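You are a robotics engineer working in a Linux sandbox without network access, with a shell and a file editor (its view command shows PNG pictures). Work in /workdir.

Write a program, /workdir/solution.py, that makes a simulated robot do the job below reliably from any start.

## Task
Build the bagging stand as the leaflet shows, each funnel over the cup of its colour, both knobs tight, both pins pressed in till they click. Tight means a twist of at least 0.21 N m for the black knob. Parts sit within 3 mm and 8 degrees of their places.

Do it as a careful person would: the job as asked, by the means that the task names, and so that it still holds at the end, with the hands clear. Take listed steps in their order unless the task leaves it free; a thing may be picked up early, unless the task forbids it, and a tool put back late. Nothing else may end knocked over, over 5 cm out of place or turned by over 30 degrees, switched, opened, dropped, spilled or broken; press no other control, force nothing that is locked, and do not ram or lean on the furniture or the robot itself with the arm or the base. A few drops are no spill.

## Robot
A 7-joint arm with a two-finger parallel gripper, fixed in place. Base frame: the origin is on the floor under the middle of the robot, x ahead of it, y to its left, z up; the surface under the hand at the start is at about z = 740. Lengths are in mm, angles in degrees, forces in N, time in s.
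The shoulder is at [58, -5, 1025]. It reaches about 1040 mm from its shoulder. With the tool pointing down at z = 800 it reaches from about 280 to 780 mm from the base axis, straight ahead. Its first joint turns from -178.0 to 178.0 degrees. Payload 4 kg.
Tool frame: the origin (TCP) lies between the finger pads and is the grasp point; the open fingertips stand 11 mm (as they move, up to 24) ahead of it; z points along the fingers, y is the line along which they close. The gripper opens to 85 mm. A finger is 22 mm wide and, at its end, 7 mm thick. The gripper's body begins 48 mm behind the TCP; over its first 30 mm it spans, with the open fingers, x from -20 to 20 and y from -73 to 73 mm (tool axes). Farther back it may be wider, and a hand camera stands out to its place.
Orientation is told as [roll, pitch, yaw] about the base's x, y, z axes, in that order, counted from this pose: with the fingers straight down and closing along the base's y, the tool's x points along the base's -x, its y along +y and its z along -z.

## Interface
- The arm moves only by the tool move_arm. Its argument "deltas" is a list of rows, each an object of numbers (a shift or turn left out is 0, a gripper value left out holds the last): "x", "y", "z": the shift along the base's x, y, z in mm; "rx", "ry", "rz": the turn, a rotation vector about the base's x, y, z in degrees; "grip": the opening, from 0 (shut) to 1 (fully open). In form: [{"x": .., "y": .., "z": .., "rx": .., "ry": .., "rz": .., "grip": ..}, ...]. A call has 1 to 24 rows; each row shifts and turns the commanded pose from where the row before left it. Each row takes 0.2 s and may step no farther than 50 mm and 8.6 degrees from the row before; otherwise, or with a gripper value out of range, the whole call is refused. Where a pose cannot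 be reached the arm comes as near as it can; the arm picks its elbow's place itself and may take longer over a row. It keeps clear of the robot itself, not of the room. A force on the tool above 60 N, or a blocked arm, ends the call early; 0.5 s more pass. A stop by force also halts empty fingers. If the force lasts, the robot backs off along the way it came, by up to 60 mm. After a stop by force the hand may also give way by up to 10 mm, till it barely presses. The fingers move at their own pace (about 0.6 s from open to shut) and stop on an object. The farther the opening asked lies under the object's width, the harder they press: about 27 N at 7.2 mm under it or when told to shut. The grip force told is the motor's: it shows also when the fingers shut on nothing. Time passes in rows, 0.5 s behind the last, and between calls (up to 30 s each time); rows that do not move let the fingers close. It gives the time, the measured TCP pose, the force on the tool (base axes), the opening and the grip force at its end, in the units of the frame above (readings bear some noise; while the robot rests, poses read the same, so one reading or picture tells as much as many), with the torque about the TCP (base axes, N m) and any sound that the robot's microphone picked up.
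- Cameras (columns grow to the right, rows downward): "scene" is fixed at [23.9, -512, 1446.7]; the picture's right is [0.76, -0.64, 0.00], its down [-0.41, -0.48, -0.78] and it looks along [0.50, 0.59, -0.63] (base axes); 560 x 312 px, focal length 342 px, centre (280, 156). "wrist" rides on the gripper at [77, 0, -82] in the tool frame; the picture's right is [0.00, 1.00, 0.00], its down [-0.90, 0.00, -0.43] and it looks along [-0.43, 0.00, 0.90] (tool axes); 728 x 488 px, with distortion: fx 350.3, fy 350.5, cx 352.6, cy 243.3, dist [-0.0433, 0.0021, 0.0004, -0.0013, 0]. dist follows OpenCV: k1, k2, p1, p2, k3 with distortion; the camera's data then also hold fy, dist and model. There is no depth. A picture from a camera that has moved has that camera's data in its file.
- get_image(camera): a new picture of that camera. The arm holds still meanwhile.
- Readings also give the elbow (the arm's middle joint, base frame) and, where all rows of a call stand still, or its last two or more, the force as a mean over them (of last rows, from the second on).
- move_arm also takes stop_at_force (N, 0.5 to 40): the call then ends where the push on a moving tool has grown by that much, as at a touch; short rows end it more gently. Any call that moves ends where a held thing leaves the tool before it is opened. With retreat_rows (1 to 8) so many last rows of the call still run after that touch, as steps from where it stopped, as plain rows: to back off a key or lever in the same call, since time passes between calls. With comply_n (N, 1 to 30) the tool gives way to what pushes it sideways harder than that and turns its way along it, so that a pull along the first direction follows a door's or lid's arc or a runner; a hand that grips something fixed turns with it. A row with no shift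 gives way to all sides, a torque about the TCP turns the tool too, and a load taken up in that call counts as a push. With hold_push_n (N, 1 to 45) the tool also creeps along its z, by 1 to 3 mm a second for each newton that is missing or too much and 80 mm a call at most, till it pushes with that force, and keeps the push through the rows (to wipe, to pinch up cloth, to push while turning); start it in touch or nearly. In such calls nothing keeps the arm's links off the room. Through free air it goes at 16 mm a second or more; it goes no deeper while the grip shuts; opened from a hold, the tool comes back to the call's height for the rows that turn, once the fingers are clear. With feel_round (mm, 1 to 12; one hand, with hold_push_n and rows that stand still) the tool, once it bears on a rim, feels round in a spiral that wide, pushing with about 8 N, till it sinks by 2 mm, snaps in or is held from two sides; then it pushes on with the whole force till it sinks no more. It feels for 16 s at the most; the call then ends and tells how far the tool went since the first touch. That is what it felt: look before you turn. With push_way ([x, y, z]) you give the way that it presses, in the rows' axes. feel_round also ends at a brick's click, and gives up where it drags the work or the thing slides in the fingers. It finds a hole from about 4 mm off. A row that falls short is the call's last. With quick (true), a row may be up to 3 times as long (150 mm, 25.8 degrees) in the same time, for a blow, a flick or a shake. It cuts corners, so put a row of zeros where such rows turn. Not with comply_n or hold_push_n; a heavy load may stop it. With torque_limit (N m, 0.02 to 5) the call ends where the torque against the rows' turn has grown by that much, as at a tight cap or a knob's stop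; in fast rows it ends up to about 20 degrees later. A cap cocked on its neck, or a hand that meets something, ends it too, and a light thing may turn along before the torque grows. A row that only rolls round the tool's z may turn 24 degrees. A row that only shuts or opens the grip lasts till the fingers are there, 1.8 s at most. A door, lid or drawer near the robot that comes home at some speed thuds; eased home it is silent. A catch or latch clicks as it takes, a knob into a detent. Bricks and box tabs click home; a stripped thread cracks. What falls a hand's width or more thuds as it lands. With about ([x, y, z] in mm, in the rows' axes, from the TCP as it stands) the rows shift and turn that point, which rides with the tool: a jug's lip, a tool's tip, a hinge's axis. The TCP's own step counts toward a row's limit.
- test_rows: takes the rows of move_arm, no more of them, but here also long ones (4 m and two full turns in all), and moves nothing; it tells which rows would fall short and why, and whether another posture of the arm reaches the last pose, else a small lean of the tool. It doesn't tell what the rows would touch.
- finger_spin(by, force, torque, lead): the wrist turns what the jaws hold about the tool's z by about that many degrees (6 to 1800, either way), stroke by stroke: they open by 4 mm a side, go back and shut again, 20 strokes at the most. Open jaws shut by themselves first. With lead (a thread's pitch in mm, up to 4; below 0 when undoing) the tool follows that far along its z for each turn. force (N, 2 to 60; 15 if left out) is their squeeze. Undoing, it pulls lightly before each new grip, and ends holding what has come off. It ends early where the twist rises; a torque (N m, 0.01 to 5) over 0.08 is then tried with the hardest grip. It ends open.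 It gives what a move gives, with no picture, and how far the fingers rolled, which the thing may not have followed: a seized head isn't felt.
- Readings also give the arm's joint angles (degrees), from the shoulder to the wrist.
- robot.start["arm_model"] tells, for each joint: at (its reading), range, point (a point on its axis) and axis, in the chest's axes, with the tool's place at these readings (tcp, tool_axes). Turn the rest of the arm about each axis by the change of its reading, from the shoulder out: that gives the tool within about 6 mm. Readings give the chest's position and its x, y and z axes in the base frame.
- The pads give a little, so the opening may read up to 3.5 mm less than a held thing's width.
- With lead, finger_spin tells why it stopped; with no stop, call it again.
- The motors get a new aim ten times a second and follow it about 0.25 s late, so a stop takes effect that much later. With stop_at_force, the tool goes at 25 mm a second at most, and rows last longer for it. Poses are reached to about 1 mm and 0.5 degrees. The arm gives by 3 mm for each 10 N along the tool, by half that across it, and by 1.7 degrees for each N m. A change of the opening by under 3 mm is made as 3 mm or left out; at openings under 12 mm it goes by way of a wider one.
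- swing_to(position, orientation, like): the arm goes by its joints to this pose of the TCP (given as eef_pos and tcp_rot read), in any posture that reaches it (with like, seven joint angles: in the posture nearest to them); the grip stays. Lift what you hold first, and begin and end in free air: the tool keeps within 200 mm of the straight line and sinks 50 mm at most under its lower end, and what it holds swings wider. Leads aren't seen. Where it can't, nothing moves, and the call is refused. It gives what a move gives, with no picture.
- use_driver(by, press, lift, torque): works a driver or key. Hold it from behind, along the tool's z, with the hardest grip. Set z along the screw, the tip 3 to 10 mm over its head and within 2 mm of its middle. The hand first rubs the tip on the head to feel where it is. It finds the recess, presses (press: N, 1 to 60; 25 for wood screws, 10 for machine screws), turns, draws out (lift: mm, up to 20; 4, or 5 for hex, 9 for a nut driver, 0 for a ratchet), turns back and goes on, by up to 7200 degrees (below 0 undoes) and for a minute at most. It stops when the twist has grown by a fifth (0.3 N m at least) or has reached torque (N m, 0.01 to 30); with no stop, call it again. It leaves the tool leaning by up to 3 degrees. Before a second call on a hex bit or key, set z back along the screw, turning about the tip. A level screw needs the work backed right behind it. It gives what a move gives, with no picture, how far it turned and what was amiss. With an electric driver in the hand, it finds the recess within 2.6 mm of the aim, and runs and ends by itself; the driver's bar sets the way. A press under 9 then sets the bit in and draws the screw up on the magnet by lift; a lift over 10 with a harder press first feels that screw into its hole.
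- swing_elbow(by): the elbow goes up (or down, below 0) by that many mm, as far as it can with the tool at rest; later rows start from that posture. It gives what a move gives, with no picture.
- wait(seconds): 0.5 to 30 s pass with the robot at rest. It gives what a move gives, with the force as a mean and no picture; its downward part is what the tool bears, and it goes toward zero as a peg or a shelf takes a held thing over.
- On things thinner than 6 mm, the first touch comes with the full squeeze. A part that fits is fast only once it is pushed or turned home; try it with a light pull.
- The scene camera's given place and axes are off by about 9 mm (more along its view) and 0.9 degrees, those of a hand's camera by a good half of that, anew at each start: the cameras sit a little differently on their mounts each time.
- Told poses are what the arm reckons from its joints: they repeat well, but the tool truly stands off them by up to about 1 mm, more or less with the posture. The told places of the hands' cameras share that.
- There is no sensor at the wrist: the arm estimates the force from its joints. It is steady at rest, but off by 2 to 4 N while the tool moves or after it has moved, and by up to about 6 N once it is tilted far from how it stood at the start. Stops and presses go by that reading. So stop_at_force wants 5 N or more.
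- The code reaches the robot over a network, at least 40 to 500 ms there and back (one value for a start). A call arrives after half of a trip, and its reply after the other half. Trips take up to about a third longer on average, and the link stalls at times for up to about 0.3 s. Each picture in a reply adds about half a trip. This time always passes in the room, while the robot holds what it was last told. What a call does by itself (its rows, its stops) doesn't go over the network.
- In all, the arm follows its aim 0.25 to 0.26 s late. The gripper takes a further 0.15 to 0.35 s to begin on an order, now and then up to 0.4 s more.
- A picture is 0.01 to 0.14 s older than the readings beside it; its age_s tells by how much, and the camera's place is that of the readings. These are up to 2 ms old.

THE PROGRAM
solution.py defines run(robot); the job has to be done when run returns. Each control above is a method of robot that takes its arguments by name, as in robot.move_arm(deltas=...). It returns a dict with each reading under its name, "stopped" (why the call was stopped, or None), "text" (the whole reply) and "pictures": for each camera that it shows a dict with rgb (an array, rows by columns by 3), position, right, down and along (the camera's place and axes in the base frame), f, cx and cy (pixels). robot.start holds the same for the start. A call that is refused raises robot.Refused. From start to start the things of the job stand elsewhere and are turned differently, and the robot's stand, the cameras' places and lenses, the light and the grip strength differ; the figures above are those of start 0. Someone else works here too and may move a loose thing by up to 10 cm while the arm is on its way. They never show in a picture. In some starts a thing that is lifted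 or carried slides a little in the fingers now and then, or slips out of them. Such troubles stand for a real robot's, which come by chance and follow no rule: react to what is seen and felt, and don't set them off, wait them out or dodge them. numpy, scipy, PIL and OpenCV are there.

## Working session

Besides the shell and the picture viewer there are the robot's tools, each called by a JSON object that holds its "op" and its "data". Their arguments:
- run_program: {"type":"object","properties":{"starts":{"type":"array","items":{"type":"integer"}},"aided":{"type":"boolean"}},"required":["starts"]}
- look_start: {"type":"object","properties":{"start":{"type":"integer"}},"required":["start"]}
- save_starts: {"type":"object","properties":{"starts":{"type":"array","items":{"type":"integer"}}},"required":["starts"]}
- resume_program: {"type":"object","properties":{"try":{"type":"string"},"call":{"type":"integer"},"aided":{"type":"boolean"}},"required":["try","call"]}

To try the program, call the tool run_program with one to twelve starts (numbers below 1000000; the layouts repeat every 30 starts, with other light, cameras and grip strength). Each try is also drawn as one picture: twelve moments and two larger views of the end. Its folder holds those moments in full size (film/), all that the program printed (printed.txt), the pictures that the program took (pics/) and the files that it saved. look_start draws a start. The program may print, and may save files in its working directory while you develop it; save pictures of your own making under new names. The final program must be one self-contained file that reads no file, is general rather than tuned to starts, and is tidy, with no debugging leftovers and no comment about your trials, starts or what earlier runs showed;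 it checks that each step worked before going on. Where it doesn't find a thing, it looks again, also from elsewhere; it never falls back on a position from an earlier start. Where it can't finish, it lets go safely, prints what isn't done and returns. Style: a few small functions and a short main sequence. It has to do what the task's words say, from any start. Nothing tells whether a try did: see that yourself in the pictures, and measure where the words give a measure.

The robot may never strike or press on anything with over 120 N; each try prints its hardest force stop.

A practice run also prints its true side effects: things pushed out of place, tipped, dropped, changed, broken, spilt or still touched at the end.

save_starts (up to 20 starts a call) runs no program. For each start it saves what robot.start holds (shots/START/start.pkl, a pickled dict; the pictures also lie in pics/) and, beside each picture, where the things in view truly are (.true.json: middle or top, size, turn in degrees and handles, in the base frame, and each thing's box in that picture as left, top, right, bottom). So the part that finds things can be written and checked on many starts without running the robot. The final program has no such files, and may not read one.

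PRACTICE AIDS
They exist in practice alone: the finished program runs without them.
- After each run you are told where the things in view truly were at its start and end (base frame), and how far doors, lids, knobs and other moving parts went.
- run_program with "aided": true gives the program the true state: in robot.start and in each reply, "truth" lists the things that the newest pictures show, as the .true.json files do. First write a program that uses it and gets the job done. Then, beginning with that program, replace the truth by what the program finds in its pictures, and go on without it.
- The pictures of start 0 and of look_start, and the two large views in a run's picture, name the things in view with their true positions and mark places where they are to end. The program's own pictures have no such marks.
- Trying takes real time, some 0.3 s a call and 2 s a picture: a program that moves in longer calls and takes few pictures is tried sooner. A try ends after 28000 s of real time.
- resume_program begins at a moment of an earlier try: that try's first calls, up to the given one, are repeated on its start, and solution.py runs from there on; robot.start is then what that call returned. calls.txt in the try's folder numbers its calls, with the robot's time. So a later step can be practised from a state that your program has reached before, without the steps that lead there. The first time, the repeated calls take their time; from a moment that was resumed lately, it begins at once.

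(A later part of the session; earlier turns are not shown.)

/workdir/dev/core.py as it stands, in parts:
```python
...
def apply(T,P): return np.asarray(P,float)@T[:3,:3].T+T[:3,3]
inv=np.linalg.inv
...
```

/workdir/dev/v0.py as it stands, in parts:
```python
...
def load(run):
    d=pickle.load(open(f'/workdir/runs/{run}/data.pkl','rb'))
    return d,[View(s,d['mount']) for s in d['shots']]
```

{"op": "run_program", "data": {"starts": [61,62,63,64,66,68,70,74,76,77,78,84], "aided": true}}

```text
start 61: the program ran to its end; ended at 66 s after 24 calls; force stops 0; side effects: none; picture: runs/009_start61/film.png
truly, at the start (base frame, mm): funnel bridge middle [410.0, 30.0, 765.0], turned -90.0 degrees; blue catch cup middle [540.0, 235.0, 777.0], turned -90.0 degrees; blue stand funnel middle [707.0, 380.0, 770.0], turned -32.0 degrees; yellow catch cup middle [630.0, 235.0, 777.0], turned -90.0 degrees; yellow stand funnel middle [484.0, 375.0, 779.0], turned -51.0 degrees; red catch cup middle [385.0, 249.0, 775.0], turned -23.0 degrees; red stand funnel middle [361.0, 373.0, 779.0], turned -74.0 degrees; spacer tube middle [795.0, -203.0, 775.0], turned -17.0 degrees; thick washer middle [675.0, -341.0, 749.0], turned -65.0 degrees; spacer tube middle [855.0, -230.0, 775.0], turned 146.0 degrees; thick washer middle [745.0, -225.0, 744.0], turned -64.0 degrees; bag pad middle [400.0, -230.0, 762.0], turned -90.0 degrees; brass keeper bar middle [585.0, -352.0, 752.0], turned -8.0 degrees; black knob middle [584.0, -247.0, 758.0], turned -44.0 degrees; black knob middle [528.0, -354.0, 752.0], turned -134.0 degrees; bag pin middle [640.0, -258.0, 777.0], turned -90.0 degrees
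truly, at the end (base frame, mm): funnel bridge middle [410.0, 30.0, 765.0], turned -90.0 degrees; blue catch cup middle [540.0, 235.0, 777.0], turned -90.0 degrees; blue stand funnel middle [707.0, 380.0, 770.0], turned -32.0 degrees; yellow catch cup middle [630.0, 235.0, 777.0], turned -90.0 degrees; yellow stand funnel middle [484.0, 375.0, 779.0], turned -51.0 degrees; red catch cup middle [385.0, 249.0, 775.0], turned -23.0 degrees; red stand funnel middle [361.0, 373.0, 779.0], turned -74.0 degrees; bag pad middle [400.0, -230.0, 762.0], turned -90.0 degrees; stand base middle [565.0, 30.0, 806.0], turned -90.0 degrees; bagging stand work board middle [510.0, 30.0, 755.0], turned -90.0 degrees; bagging stand leaflet middle [814.0, 40.0, 873.0], turned -89.0 degrees
51 39 -135.7 -27.4

start 62: the program ran to its end; ended at 40 s after 23 calls; force stops 0; side effects: none; picture: runs/009_start62/film.png
truly, at the start (base frame, mm): funnel bridge middle [375.0, 276.0, 765.0], turned -45.0 degrees; blue catch cup middle [322.0, 513.0, 777.0], turned -45.0 degrees; blue stand funnel middle [313.0, 737.0, 770.0], turned 38.0 degrees; yellow catch cup middle [385.0, 576.0, 777.0], turned -45.0 degrees; yellow stand funnel middle [168.0, 431.0, 779.0], turned -93.0 degrees; red catch cup middle [131.0, 577.0, 771.0], turned 21.0 degrees; red stand funnel middle [235.0, 618.0, 779.0], turned -150.0 degrees; spacer tube middle [682.0, 383.0, 761.0], turned -101.0 degrees; thick washer middle [711.0, 313.0, 750.0], turned 118.0 degrees; spacer tube middle [751.0, 151.0, 784.0], turned -179.0 degrees; thick washer middle [783.0, 336.0, 744.0], turned -130.0 degrees; bag pad middle [551.0, 85.0, 762.0], turned -45.0 degrees; brass keeper bar middle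 [614.0, 127.0, 755.0], turned -159.0 degrees; black knob middle [852.0, 278.0, 749.0], turned 76.0 degrees; black knob middle [698.0, 84.0, 758.0], turned -23.0 degrees; bag pin middle [741.0, 235.0, 777.0], turned -45.0 degrees
truly, at the end (base frame, mm): funnel bridge middle [375.0, 276.0, 765.0], turned -45.0 degrees; blue catch cup middle [322.0, 513.0, 777.0], turned -45.0 degrees; blue stand funnel middle [313.0, 737.0, 770.0], turned 38.0 degrees; yellow catch cup middle [385.0, 576.0, 777.0], turned -45.0 degrees; yellow stand funnel middle [168.0, 431.0, 779.0], turned -93.0 degrees; red catch cup middle [131.0, 577.0, 771.0], turned 21.0 degrees; red stand funnel middle [235.0, 618.0, 779.0], turned -150.0 degrees; spacer tube middle [682.0, 383.0, 761.0], turned -101.0 degrees; thick washer middle [711.0, 313.0, 750.0], turned 118.0 degrees; spacer tube middle [751.0, 151.0, 784.0], turned -179.0 degrees; thick washer middle [783.0, 336.0, 744.0], turned -130.0 degrees; bag pad middle [551.0, 85.0, 762.0], turned -45.0 degrees; brass keeper bar middle [614.0, 127.0, 755.0], turned -159.0 degrees; black knob middle [852.0, 278.0, 749.0], turned 76.0 degrees; black knob middle [698.0, 84.0, 758.0], turned -23.0 degrees; bag pin middle [772.0, 204.0, 777.0], turned -45.0 degrees
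refused it found no way there; nothing moved
34 22 112.9 13.9

start 63: the program ran to its end; ended at 52 s after 23 calls; force stops 0; side effects: none; picture: runs/009_start63/film.png
truly, at the start (base frame, mm): funnel bridge middle [339.0, 240.0, 765.0], turned -45.0 degrees; blue catch cup middle [190.0, 278.0, 770.0], turned -48.0 degrees; blue stand funnel middle [338.0, 662.0, 770.0], turned -139.0 degrees; yellow catch cup middle [350.0, 541.0, 777.0], turned -45.0 degrees; yellow stand funnel middle [123.0, 373.0, 779.0], turned -130.0 degrees; red catch cup middle [223.0, 414.0, 777.0], turned -45.0 degrees; red stand funnel middle [20.0, 523.0, 761.0], turned 43.0 degrees; spacer tube middle [762.0, 325.0, 775.0], turned -114.0 degrees; thick washer middle [665.0, 166.0, 753.0], turned 106.0 degrees; spacer tube middle [853.0, 275.0, 775.0], turned -176.0 degrees; thick washer middle [721.0, 117.0, 753.0], turned 57.0 degrees; bag pad middle [516.0, 50.0, 762.0], turned -45.0 degrees; brass keeper bar middle [636.0, 33.0, 755.0], turned 124.0 degrees; black knob middle [744.0, 262.0, 749.0], turned 5.0 degrees; black knob middle [513.0, 163.0, 758.0], turned 59.0 degrees; bag pin middle [737.0, 168.0, 777.0], turned -45.0 degrees
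truly, at the end (base frame, mm): funnel bridge middle [339.0, 240.0, 765.0], turned -45.0 degrees; blue catch cup middle [190.0, 278.0, 770.0], turned -48.0 degrees; blue stand funnel middle [338.0, 662.0, 770.0], turned -139.0 degrees; yellow catch cup middle [350.0, 541.0, 777.0], turned -45.0 degrees; yellow stand funnel middle [123.0, 373.0, 779.0], turned -130.0 degrees; red catch cup middle [223.0, 414.0, 777.0], turned -45.0 degrees; red stand funnel middle [20.0, 523.0, 761.0], turned 43.0 degrees; spacer tube middle [762.0, 325.0, 775.0], turned -114.0 degrees; spacer tube middle [853.0, 275.0, 775.0], turned -176.0 degrees; bag pad middle [516.0, 50.0, 762.0], turned -45.0 degrees; brass keeper bar middle [636.0, 33.0, 755.0], turned 124.0 degrees; black knob middle [744.0, 262.0, 749.0], turned 5.0 degrees; black knob middle [513.0, 163.0, 758.0], turned 59.0 degrees; stand base middle [449.0, 350.0, 806.0], turned -45.0 degrees; bagging stand work board middle [410.0, 311.0, 755.0], turned -45.0 degrees; bagging stand leaflet middle [610.0, 560.0, 873.0], turned -51.0 degrees
refused it found no way there; nothing moved
42 29 158.1 36.9

start 64: the program ran to its end; ended at 44 s after 21 calls; force stops 0; side effects: none; picture: runs/009_start64/film.png
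truly, at the start (base frame, mm): funnel bridge middle [233.0, 346.0, 765.0], turned -45.0 degrees; blue catch cup middle [40.0, 485.0, 775.0], turned 88.0 degrees; blue stand funnel middle [207.0, 826.0, 761.0], turned 82.0 degrees; yellow catch cup middle [259.0, 734.0, 766.0], turned -94.0 degrees; yellow stand funnel middle [-22.0, 697.0, 761.0], turned 37.0 degrees; red catch cup middle [-30.0, 559.0, 775.0], turned 125.0 degrees; red stand funnel middle [106.0, 696.0, 780.0], turned -77.0 degrees; spacer tube middle [532.0, 409.0, 784.0], turned 133.0 degrees; thick washer middle [542.0, 290.0, 753.0], turned -69.0 degrees; spacer tube middle [650.0, 367.0, 775.0], turned -153.0 degrees; thick washer middle [592.0, 385.0, 744.0], turned 7.0 degrees; bag pad middle [410.0, 156.0, 762.0], turned -45.0 degrees; brass keeper bar middle [585.0, 223.0, 755.0], turned 59.0 degrees; black knob middle [680.0, 284.0, 752.0], turned -160.0 degrees; black knob middle [576.0, 148.0, 752.0], turned -169.0 degrees; bag pin middle [600.0, 305.0, 777.0], turned -45.0 degrees
truly, at the end (base frame, mm): funnel bridge middle [233.0, 346.0, 765.0], turned -45.0 degrees; blue catch cup middle [40.0, 485.0, 775.0], turned 88.0 degrees; blue stand funnel middle [207.0, 826.0, 761.0], turned 82.0 degrees; yellow catch cup middle [259.0, 734.0, 766.0], turned -94.0 degrees; yellow stand funnel middle [-22.0, 697.0, 761.0], turned 37.0 degrees; red catch cup middle [-30.0, 559.0, 775.0], turned 125.0 degrees; red stand funnel middle [106.0, 696.0, 780.0], turned -77.0 degrees; spacer tube middle [532.0, 409.0, 784.0], turned 133.0 degrees; thick washer middle [542.0, 290.0, 753.0], turned -69.0 degrees; spacer tube middle [650.0, 367.0, 775.0], turned -153.0 degrees; thick washer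 middle [592.0, 385.0, 744.0], turned 7.0 degrees; bag pad middle [410.0, 156.0, 762.0], turned -45.0 degrees; brass keeper bar middle [585.0, 223.0, 755.0], turned 59.0 degrees; black knob middle [680.0, 284.0, 752.0], turned -160.0 degrees; black knob middle [576.0, 148.0, 752.0], turned -169.0 degrees; bag pin middle [600.0, 305.0, 777.0], turned -45.0 degrees
refused it found no way there; nothing moved
refused it found no way there; nothing moved
refused it found no way there; nothing moved
35 24 95.8 9.3

start 66: the program ran to its end; ended at 52 s after 22 calls; force stops 0; side effects: none; picture: runs/009_start66/film.png
truly, at the start (base frame, mm): funnel bridge middle [269.0, 311.0, 765.0], turned -45.0 degrees; blue catch cup middle [216.0, 548.0, 777.0], turned -45.0 degrees; blue stand funnel middle [242.0, 767.0, 770.0], turned -69.0 degrees; yellow catch cup middle [291.0, 707.0, 766.0], turned -44.0 degrees; yellow stand funnel middle [13.0, 611.0, 761.0], turned -64.0 degrees; red catch cup middle [261.0, 208.0, 770.0], turned 173.0 degrees; red stand funnel middle [63.0, 442.0, 779.0], turned 156.0 degrees; spacer tube middle [650.0, 357.0, 749.0], turned -47.0 degrees; thick washer middle [678.0, 206.0, 753.0], turned -26.0 degrees; spacer tube middle [683.0, 326.0, 749.0], turned 135.0 degrees; thick washer middle [465.0, 493.0, 749.0], turned -37.0 degrees; bag pad middle [445.0, 120.0, 762.0], turned -45.0 degrees; brass keeper bar middle [564.0, 117.0, 755.0], turned -23.0 degrees; black knob middle [776.0, 392.0, 749.0], turned -139.0 degrees; black knob middle [512.0, 146.0, 758.0], turned -153.0 degrees; bag pin middle [635.0, 270.0, 777.0], turned -45.0 degrees
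truly, at the end (base frame, mm): funnel bridge middle [269.0, 311.0, 765.0], turned -45.0 degrees; blue catch cup middle [216.0, 548.0, 777.0], turned -45.0 degrees; blue stand funnel middle [242.0, 767.0, 770.0], turned -69.0 degrees; yellow catch cup middle [291.0, 707.0, 766.0], turned -44.0 degrees; yellow stand funnel middle [13.0, 611.0, 761.0], turned -64.0 degrees; red catch cup middle [261.0, 208.0, 770.0], turned 173.0 degrees; red stand funnel middle [63.0, 442.0, 779.0], turned 156.0 degrees; spacer tube middle [650.0, 357.0, 749.0], turned -47.0 degrees; thick washer middle [678.0, 206.0, 753.0], turned -26.0 degrees; spacer tube middle [683.0, 326.0, 749.0], turned 135.0 degrees; thick washer middle [465.0, 493.0, 749.0], turned -37.0 degrees; bag pad middle [445.0, 120.0, 762.0], turned -45.0 degrees; brass keeper bar middle [564.0, 117.0, 755.0], turned -23.0 degrees; black knob middle [776.0, 392.0, 749.0], turned -139.0 degrees; black knob middle [512.0, 146.0, 758.0], turned -153.0 degrees; bag pin middle [635.0, 270.0, 777.0], turned -45.0 degrees
refused it found no way there; nothing moved
refused it found no way there; nothing moved
40 28 133.5 25.7

start 68: the program ran to its end; ended at 59 s after 23 calls; force stops 0; side effects: none; picture: runs/009_start68/film.png
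truly, at the start (base frame, mm): funnel bridge middle [360.0, 130.0, 765.0], turned -90.0 degrees; blue catch cup middle [341.0, 548.0, 760.0], turned 12.0 degrees; blue stand funnel middle [661.0, 468.0, 770.0], turned 129.0 degrees; yellow catch cup middle [580.0, 335.0, 777.0], turned -90.0 degrees; yellow stand funnel middle [483.0, 388.0, 779.0], turned -106.0 degrees; red catch cup middle [309.0, 336.0, 775.0], turned 133.0 degrees; red stand funnel middle [501.0, 548.0, 761.0], turned 122.0 degrees; spacer tube middle [607.0, -37.0, 784.0], turned 110.0 degrees; thick washer middle [735.0, -242.0, 744.0], turned 45.0 degrees; spacer tube middle [538.0, -137.0, 784.0], turned 109.0 degrees; thick washer middle [727.0, -131.0, 744.0], turned 14.0 degrees; bag pad middle [350.0, -130.0, 762.0], turned -90.0 degrees; brass keeper bar middle [454.0, -255.0, 751.0], turned 54.0 degrees; black knob middle [556.0, -44.0, 758.0], turned -7.0 degrees; black knob middle [418.0, -142.0, 758.0], turned -98.0 degrees; bag pin middle [590.0, -158.0, 777.0], turned -90.0 degrees
truly, at the end (base frame, mm): funnel bridge middle [360.0, 130.0, 765.0], turned -90.0 degrees; blue catch cup middle [341.0, 548.0, 760.0], turned 12.0 degrees; blue stand funnel middle [661.0, 468.0, 770.0], turned 129.0 degrees; yellow catch cup middle [580.0, 335.0, 777.0], turned -90.0 degrees; yellow stand funnel middle [483.0, 388.0, 779.0], turned -106.0 degrees; red catch cup middle [309.0, 336.0, 775.0], turned 133.0 degrees; red stand funnel middle [501.0, 548.0, 761.0], turned 122.0 degrees; spacer tube middle [607.0, -37.0, 784.0], turned 110.0 degrees; bag pad middle [350.0, -130.0, 762.0], turned -90.0 degrees; brass keeper bar middle [454.0, -255.0, 751.0], turned 54.0 degrees;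 black knob middle [556.0, -44.0, 758.0], turned -7.0 degrees; black knob middle [418.0, -142.0, 758.0], turned -98.0 degrees; stand base middle [515.0, 130.0, 806.0], turned -90.0 degrees; bagging stand work board middle [460.0, 130.0, 755.0], turned -90.0 degrees; bagging stand leaflet middle [739.0, 135.0, 873.0], turned -92.0 degrees
refused it found no way there; nothing moved
48 34 -163.8 -30.7

start 70: the program ran to its end; ended at 49 s after 23 calls; force stops 0; side effects: none; picture: runs/009_start70/film.png
truly, at the start (base frame, mm): funnel bridge middle [304.0, 276.0, 765.0], turned -45.0 degrees; blue catch cup middle [115.0, 383.0, 775.0], turned 37.0 degrees; blue stand funnel middle [330.0, 708.0, 770.0], turned 46.0 degrees; yellow catch cup middle [315.0, 576.0, 777.0], turned -45.0 degrees; yellow stand funnel middle [32.0, 468.0, 779.0], turned -114.0 degrees; red catch cup middle [28.0, 593.0, 760.0], turned -134.0 degrees; red stand funnel middle [157.0, 693.0, 761.0], turned -55.0 degrees; spacer tube middle [641.0, 303.0, 784.0], turned -101.0 degrees; thick washer middle [584.0, 370.0, 750.0], turned 131.0 degrees; spacer tube middle [735.0, 251.0, 775.0], turned -147.0 degrees; thick washer middle [747.0, 346.0, 744.0], turned 12.0 degrees; bag pad middle [481.0, 85.0, 762.0], turned -45.0 degrees; brass keeper bar middle [351.0, 128.0, 751.0], turned -118.0 degrees; black knob middle [818.0, 404.0, 749.0], turned 37.0 degrees; black knob middle [287.0, 195.0, 752.0], turned 170.0 degrees; bag pin middle [670.0, 235.0, 777.0], turned -45.0 degrees
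truly, at the end (base frame, mm): funnel bridge middle [304.0, 276.0, 765.0], turned -45.0 degrees; blue catch cup middle [115.0, 383.0, 775.0], turned 37.0 degrees; blue stand funnel middle [330.0, 708.0, 770.0], turned 46.0 degrees; yellow catch cup middle [315.0, 576.0, 777.0], turned -45.0 degrees; yellow stand funnel middle [32.0, 468.0, 779.0], turned -114.0 degrees; red catch cup middle [28.0, 593.0, 760.0], turned -134.0 degrees; red stand funnel middle [157.0, 693.0, 761.0], turned -55.0 degrees; spacer tube middle [641.0, 303.0, 784.0], turned -101.0 degrees; thick washer middle [584.0, 370.0, 750.0], turned 131.0 degrees; spacer tube middle [735.0, 251.0, 775.0], turned -147.0 degrees; thick washer middle [747.0, 346.0, 744.0], turned 12.0 degrees; bag pad middle [481.0, 85.0, 762.0], turned -45.0 degrees; brass keeper bar middle [351.0, 128.0, 751.0], turned -118.0 degrees; black knob middle [818.0, 404.0, 749.0], turned 37.0 degrees; black knob middle [287.0, 195.0, 752.0], turned 170.0 degrees; stand base middle [414.0, 385.0, 806.0], turned -45.0 degrees
refused it found no way there; nothing moved
38 26 81.5 0.1

start 74: the program ran to its end; ended at 53 s after 24 calls; force stops 0; side effects: none; picture: runs/009_start74/film.png
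truly, at the start (base frame, mm): funnel bridge middle [304.0, 276.0, 765.0], turned -45.0 degrees; blue catch cup middle [251.0, 513.0, 777.0], turned -45.0 degrees; blue stand funnel middle [228.0, 764.0, 761.0], turned -168.0 degrees; yellow catch cup middle [315.0, 576.0, 777.0], turned -45.0 degrees; yellow stand funnel middle [106.0, 467.0, 780.0], turned -60.0 degrees; red catch cup middle [149.0, 377.0, 775.0], turned -159.0 degrees; red stand funnel middle [146.0, 624.0, 779.0], turned -128.0 degrees; spacer tube middle [681.0, 152.0, 784.0], turned 82.0 degrees; thick washer middle [696.0, 258.0, 750.0], turned -151.0 degrees; spacer tube middle [614.0, 201.0, 784.0], turned -6.0 degrees; thick washer middle [609.0, 319.0, 753.0], turned -46.0 degrees; bag pad middle [481.0, 85.0, 762.0], turned -45.0 degrees; brass keeper bar middle [622.0, 56.0, 750.0], turned 136.0 degrees; black knob middle [767.0, 217.0, 754.0], turned 133.0 degrees; black knob middle [513.0, 190.0, 758.0], turned 173.0 degrees; bag pin middle [670.0, 235.0, 777.0], turned -45.0 degrees
truly, at the end (base frame, mm): funnel bridge middle [304.0, 276.0, 765.0], turned -45.0 degrees; blue catch cup middle [251.0, 513.0, 777.0], turned -45.0 degrees; blue stand funnel middle [228.0, 764.0, 761.0], turned -168.0 degrees; yellow catch cup middle [315.0, 576.0, 777.0], turned -45.0 degrees; yellow stand funnel middle [106.0, 467.0, 780.0], turned -60.0 degrees; red catch cup middle [149.0, 377.0, 775.0], turned -159.0 degrees; red stand funnel middle [146.0, 624.0, 779.0], turned -128.0 degrees; spacer tube middle [681.0, 152.0, 784.0], turned 82.0 degrees; thick washer middle [696.0, 258.0, 750.0], turned -151.0 degrees; spacer tube middle [614.0, 201.0, 784.0], turned -6.0 degrees; thick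 washer middle [609.0, 319.0, 753.0], turned -46.0 degrees; bag pad middle [481.0, 85.0, 762.0], turned -45.0 degrees; brass keeper bar middle [622.0, 56.0, 750.0], turned 136.0 degrees; black knob middle [767.0, 217.0, 754.0], turned 133.0 degrees; black knob middle [513.0, 190.0, 758.0], turned 173.0 degrees; bag pin middle [670.0, 235.0, 777.0], turned -45.0 degrees
43 31 114.2 14.2

start 76: the program ran to its end; ended at 62 s after 24 calls; force stops 0; side effects: none; picture: runs/009_start76/film.png
truly, at the start (base frame, mm): funnel bridge middle [410.0, 130.0, 765.0], turned -90.0 degrees; blue catch cup middle [540.0, 335.0, 777.0], turned -90.0 degrees; blue stand funnel middle [625.0, 338.0, 781.0], turned -51.0 degrees; yellow catch cup middle [699.0, 484.0, 766.0], turned 2.0 degrees; yellow stand funnel middle [457.0, 389.0, 779.0], turned 97.0 degrees; red catch cup middle [503.0, 549.0, 761.0], turned -174.0 degrees; red stand funnel middle [364.0, 425.0, 779.0], turned -70.0 degrees; spacer tube middle [619.0, -37.0, 784.0], turned -108.0 degrees; thick washer middle [612.0, -110.0, 753.0], turned -68.0 degrees; spacer tube middle [848.0, -99.0, 775.0], turned 64.0 degrees; thick washer middle [684.0, -168.0, 744.0], turned 174.0 degrees; bag pad middle [400.0, -130.0, 762.0], turned -90.0 degrees; brass keeper bar middle [469.0, -143.0, 755.0], turned 37.0 degrees; black knob middle [616.0, -249.0, 753.0], turned 147.0 degrees; black knob middle [509.0, -248.0, 753.0], turned -32.0 degrees; bag pin middle [640.0, -158.0, 777.0], turned -90.0 degrees
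truly, at the end (base frame, mm): funnel bridge middle [410.0, 130.0, 765.0], turned -90.0 degrees; blue catch cup middle [540.0, 335.0, 777.0], turned -90.0 degrees; blue stand funnel middle [625.0, 338.0, 781.0], turned -51.0 degrees; yellow catch cup middle [699.0, 484.0, 766.0], turned 2.0 degrees; yellow stand funnel middle [457.0, 389.0, 779.0], turned 97.0 degrees; red catch cup middle [503.0, 549.0, 761.0], turned -174.0 degrees; red stand funnel middle [364.0, 425.0, 779.0], turned -70.0 degrees; spacer tube middle [619.0, -37.0, 784.0], turned -108.0 degrees; spacer tube middle [848.0, -99.0, 775.0], turned 64.0 degrees; bag pad middle [400.0, -130.0, 762.0], turned -90.0 degrees; brass keeper bar middle [469.0, -143.0, 755.0], turned 37.0 degrees; black knob middle [616.0, -249.0, 753.0], turned 147.0 degrees; black knob middle [509.0, -248.0, 753.0], turned -32.0 degrees; stand base middle [565.0, 130.0, 806.0], turned -90.0 degrees; bagging stand work board middle [510.0, 130.0, 755.0], turned -90.0 degrees; bagging stand leaflet middle [813.0, 178.0, 873.0], turned -88.0 degrees
46 35 -146.1 -26.3

start 77: the program ran to its end; ended at 56 s after 22 calls; force stops 0; side effects: none; picture: runs/009_start77/film.png
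truly, at the start (base frame, mm): funnel bridge middle [360.0, -70.0, 765.0], turned -90.0 degrees; blue catch cup middle [490.0, 135.0, 777.0], turned -90.0 degrees; blue stand funnel middle [591.0, 180.0, 779.0], turned -152.0 degrees; yellow catch cup middle [584.0, 350.0, 761.0], turned -6.0 degrees; yellow stand funnel middle [399.0, 274.0, 779.0], turned 124.0 degrees; red catch cup middle [282.0, 88.0, 771.0], turned 169.0 degrees; red stand funnel middle [490.0, 230.0, 781.0], turned -90.0 degrees; spacer tube middle [558.0, -391.0, 784.0], turned 22.0 degrees; thick washer middle [545.0, -311.0, 753.0], turned -133.0 degrees; spacer tube middle [655.0, -112.0, 756.0], turned -89.0 degrees; thick washer middle [560.0, -444.0, 750.0], turned 9.0 degrees; bag pad middle [350.0, -330.0, 762.0], turned -90.0 degrees; brass keeper bar middle [493.0, -414.0, 755.0], turned -18.0 degrees; black knob middle [752.0, -360.0, 749.0], turned -130.0 degrees; black knob middle [435.0, -407.0, 758.0], turned -141.0 degrees; bagging stand work board middle [460.0, -70.0, 755.0], turned -90.0 degrees
truly, at the end (base frame, mm): funnel bridge middle [360.0, -70.0, 765.0], turned -90.0 degrees; blue catch cup middle [490.0, 135.0, 777.0], turned -90.0 degrees; blue stand funnel middle [591.0, 180.0, 779.0], turned -152.0 degrees; yellow catch cup middle [584.0, 350.0, 761.0], turned -6.0 degrees; yellow stand funnel middle [399.0, 274.0, 779.0], turned 124.0 degrees; red catch cup middle [282.0, 88.0, 771.0], turned 169.0 degrees; red stand funnel middle [490.0, 230.0, 781.0], turned -90.0 degrees; spacer tube middle [558.0, -391.0, 784.0], turned 22.0 degrees; thick washer middle [545.0, -311.0, 753.0], turned -133.0 degrees; spacer tube middle [655.0, -112.0, 756.0],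 turned -89.0 degrees; thick washer middle [560.0, -444.0, 750.0], turned 9.0 degrees; bag pad middle [350.0, -330.0, 762.0], turned -90.0 degrees; brass keeper bar middle [493.0, -414.0, 755.0], turned -18.0 degrees; black knob middle [752.0, -360.0, 749.0], turned -130.0 degrees; black knob middle [435.0, -407.0, 758.0], turned -141.0 degrees; stand base middle [515.0, -70.0, 806.0], turned -90.0 degrees
refused it found no way there; nothing moved
refused it found no way there; nothing moved
43 31 141.4 20.5

start 78: the program ran to its end; ended at 49 s after 21 calls; force stops 0; side effects: none; picture: runs/009_start78/film.png
truly, at the start (base frame, mm): funnel bridge middle [198.0, 382.0, 765.0], turned -45.0 degrees; blue catch cup middle [38.0, 485.0, 775.0], turned 23.0 degrees; blue stand funnel middle [234.0, 797.0, 770.0], turned 97.0 degrees; yellow catch cup middle [107.0, 803.0, 775.0], turned -43.0 degrees; yellow stand funnel middle [-22.0, 655.0, 779.0], turned -133.0 degrees; red catch cup middle [86.0, 384.0, 771.0], turned -44.0 degrees; red stand funnel middle [-1.0, 762.0, 761.0], turned 117.0 degrees; spacer tube middle [541.0, 450.0, 767.0], turned 163.0 degrees; spacer tube middle [501.0, 488.0, 767.0], turned -73.0 degrees; thick washer middle [598.0, 417.0, 744.0], turned -37.0 degrees; bag pad middle [375.0, 191.0, 762.0], turned -45.0 degrees; brass keeper bar middle [196.0, 269.0, 749.0], turned -130.0 degrees; black knob middle [480.0, 383.0, 758.0], turned -37.0 degrees; black knob middle [288.0, 192.0, 750.0], turned -44.0 degrees; bagging stand work board middle [269.0, 453.0, 755.0], turned -45.0 degrees
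truly, at the end (base frame, mm): funnel bridge middle [198.0, 382.0, 765.0], turned -45.0 degrees; blue catch cup middle [38.0, 485.0, 775.0], turned 23.0 degrees; yellow catch cup middle [107.0, 803.0, 775.0], turned -43.0 degrees; yellow stand funnel middle [-22.0, 655.0, 779.0], turned -133.0 degrees; red catch cup middle [86.0, 384.0, 771.0], turned -44.0 degrees; red stand funnel middle [-1.0, 762.0, 761.0], turned 117.0 degrees; spacer tube middle [541.0, 450.0, 767.0], turned 163.0 degrees; thick washer middle [445.0, 509.0, 750.0], turned 151.0 degrees; spacer tube middle [501.0, 488.0, 767.0], turned -73.0 degrees; thick washer middle [598.0, 417.0, 744.0], turned -37.0 degrees; bag pad middle [375.0, 191.0, 762.0], turned -45.0 degrees; brass keeper bar middle [196.0, 269.0, 749.0], turned -130.0 degrees; black knob middle [480.0, 383.0, 758.0], turned -37.0 degrees; black knob middle [288.0, 192.0, 750.0], turned -44.0 degrees; stand base middle [308.0, 491.0, 806.0], turned -45.0 degrees; bagging stand work board middle [269.0, 453.0, 755.0], turned -45.0 degrees
refused it found no way there; nothing moved
refused it found no way there; nothing moved
refused it found no way there; nothing moved
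37 27 58.5 58.4

start 84: the program ran to its end; ended at 55 s after 23 calls; force stops 0; side effects: none; picture: runs/009_start84/film.png
truly, at the start (base frame, mm): funnel bridge middle [339.0, 240.0, 765.0], turned -45.0 degrees; blue catch cup middle [286.0, 477.0, 777.0], turned -45.0 degrees; blue stand funnel middle [230.0, 696.0, 761.0], turned 8.0 degrees; yellow catch cup middle [381.0, 656.0, 766.0], turned -71.0 degrees; yellow stand funnel middle [172.0, 353.0, 779.0], turned -175.0 degrees; red catch cup middle [81.0, 530.0, 771.0], turned 15.0 degrees; red stand funnel middle [219.0, 544.0, 781.0], turned -45.0 degrees; spacer tube middle [815.0, 137.0, 758.0], turned -87.0 degrees; thick washer middle [641.0, 206.0, 753.0], turned 0.0 degrees; spacer tube middle [663.0, 261.0, 784.0], turned 100.0 degrees; thick washer middle [709.0, 118.0, 753.0], turned -51.0 degrees; bag pad middle [516.0, 50.0, 762.0], turned -45.0 degrees; brass keeper bar middle [585.0, 156.0, 755.0], turned 1.0 degrees; black knob middle [751.0, 236.0, 749.0], turned 173.0 degrees; black knob middle [614.0, 54.0, 758.0], turned -119.0 degrees; bag pin middle [706.0, 199.0, 777.0], turned -45.0 degrees
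truly, at the end (base frame, mm): funnel bridge middle [339.0, 240.0, 765.0], turned -45.0 degrees; blue catch cup middle [286.0, 477.0, 777.0], turned -45.0 degrees; blue stand funnel middle [230.0, 696.0, 761.0], turned 8.0 degrees; yellow catch cup middle [381.0, 656.0, 766.0], turned -71.0 degrees; yellow stand funnel middle [172.0, 353.0, 779.0], turned -175.0 degrees; red catch cup middle [81.0, 530.0, 771.0], turned 15.0 degrees; red stand funnel middle [219.0, 544.0, 781.0], turned -45.0 degrees; spacer tube middle [815.0, 137.0, 758.0], turned -87.0 degrees; thick washer middle [641.0, 206.0, 753.0], turned 0.0 degrees; spacer tube middle [663.0, 261.0, 784.0], turned 100.0 degrees; thick washer middle [709.0, 118.0, 753.0], turned -51.0 degrees; bag pad middle [516.0, 50.0, 762.0], turned -45.0 degrees; brass keeper bar middle [585.0, 156.0, 755.0], turned 1.0 degrees; black knob middle [751.0, 236.0, 749.0], turned 173.0 degrees; black knob middle [614.0, 54.0, 758.0], turned -119.0 degrees; stand base middle [449.0, 350.0, 806.0], turned -45.0 degrees
refused it found no way there; nothing moved
43 30 147.2 27.7
```

```bash
cd /workdir
python3 -c "
import pickle,numpy as np,sys
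sys.path.insert(0,'dev')
from core import *
for s in (62,64,66,77,78):
  d=pickle.load(open(f'runs/009_start{s}/data.pkl','rb')); print(s)
  for l,sh in zip(d['log'],d['shots']):
    print('  ',np.round(l[1]).astype(int).tolist(),l[2],sh['tag'],apply(inv(d['B']),sh['T'][:3,3]).round())
" | cut -c1-100; head -5 runs/009_start78/calls.txt
```

```text
62
   [85, 17, -1, 92, 11, 62, -45] 7.4 survey [-300. -127.  288.]
   [62, 4, 5, 107, 3, 55, -14] 9.8 survey [-100. -127.  288.]
   [26, 7, 4, 105, -7, 56, 26] 12.7 survey [ 100. -127.  288.]
   [-1, 22, 0, 85, -11, 65, 50] 14.8 survey [ 300. -127.  288.]
   [8, 34, 0, 70, -19, 53, 46] 16.3 survey [308.  61. 281.]
   [28, 22, -1, 90, -10, 40, 23] 18.4 survey [105.  60. 282.]
   [54, 21, 0, 93, 6, 38, -14] 21.2 survey [-107.   60.  282.]
   [77, 30, 0, 78, 18, 48, -42] 23.6 survey [-309.   60.  281.]
   [40, 28, -3, 84, -8, 62, 85] 30.9 cal [-47.   5. 237.]
   [42, 28, 1, 84, 9, 61, -80] 40.1 cal [ 47.   6. 238.]
64
   [85, 7, 1, 104, 10, 58, -44] 9.1 survey [-100. -127.  288.]
   [16, 4, 6, 108, -10, 58, 39] 14.8 survey [ 300. -127.  287.]
   [19, 18, -2, 96, -14, 40, 34] 16.9 survey [308.  60. 282.]
   [48, 14, 1, 103, 3, 35, -5] 20.3 survey [106.  60. 282.]
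   [75, 21, 0, 92, 20, 43, -42] 23.4 survey [-106.   60.  282.]
   [93, 38, 0, 64, 22, 59, -57] 25.9 survey [-309.   59.  281.]
   [60, 23, 0, 91, -8, 57, 67] 33.5 cal [-47.   6. 236.]
   [61, 23, 1, 91, 11, 61, -99] 43.2 cal [ 46.   6. 237.]
66
   [80, 4, 3, 108, 8, 57, -36] 9.0 survey [-101. -125.  288.]
   [-48, 14, -99, 113, 17, 56, -12] 15.9 survey [  99. -124.  288.]
   [1, 8, -4, 103, -10, 59, 44] 21.7 survey [ 299. -124.  288.]
   [13, 22, -2, 92, -17, 42, 41] 24.1 survey [307.  62. 282.]
   [41, 14, 1, 102, -3, 35, 7] 27.4 survey [105.  62. 283.]
   [70, 19, 0, 95, 17, 41, -35] 30.9 survey [-107.   62.  283.]
   [90, 33, 1, 72, 21, 54, -54] 33.4 survey [-310.   62.  283.]
   [53, 22, -2, 93, -8, 57, 73] 41.3 cal [-49.   5. 237.]
   [54, 22, 0, 93, 11, 60, -93] 51.1 cal [ 49.   7. 237.]
77
   [52, 2, 4, 110, 12, 59, -54] 9.1 survey [-300. -124.  288.]
   [-130, 15, -103, 114, 9, 58, 24] 18.4 survey [ 101. -124.  288.]
   [-62, 17, 0, 91, -13, 66, 66] 24.2 survey [ 301. -124.  288.]
   [-50, 27, -1, 83, -25, 52, 62] 26.9 survey [309.  61. 282.]
   [-31, 11, -3, 106, -19, 39, 41] 29.9 survey [106.  62. 282.]
   [2, 6, -4, 113, 4, 33, -8] 33.7 survey [-105.   62.  282.]
   [34, 15, -2, 101, 23, 41, -51] 37.1 survey [-307.   62.  282.]
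   [-12, 14, -1, 105, -11, 56, 95] 45.6 cal [-49.   6. 237.]
   [-10, 14, 2, 105, 8, 52, -72] 55.4 cal [ 50.   6. 237.]
78
   [-45, 1, -104, 112, 5, 55, -16] 11.1 survey [  99. -125.  288.]
   [6, 1, -14, 111, -6, 56, 28] 17.3 survey [ 299. -125.  288.]
   [26, 16, -1, 99, -10, 37, 25] 19.9 survey [307.  61. 282.]
   [57, 14, 2, 102, 9, 36, -16] 23.8 survey [105.  61. 282.]
   [81, 25, 1, 86, 21, 48, -47] 27.0 survey [-108.   61.  282.]
   [96, 44, 1, 52, 22, 66, -57] 30.2 survey [-310.   61.  282.]
   [66, 26, -1, 88, -6, 57, 60] 37.9 cal [-49.   5. 236.]
   [67, 26, 1, 88, 11, 64, -104] 47.9 cal [ 48.   7. 238.]
1 1.3 s move_arm
2 2.4 s move_arm
3 11.1 s swing_to
4 11.5 s get_image
5 17.3 s swing_to
```

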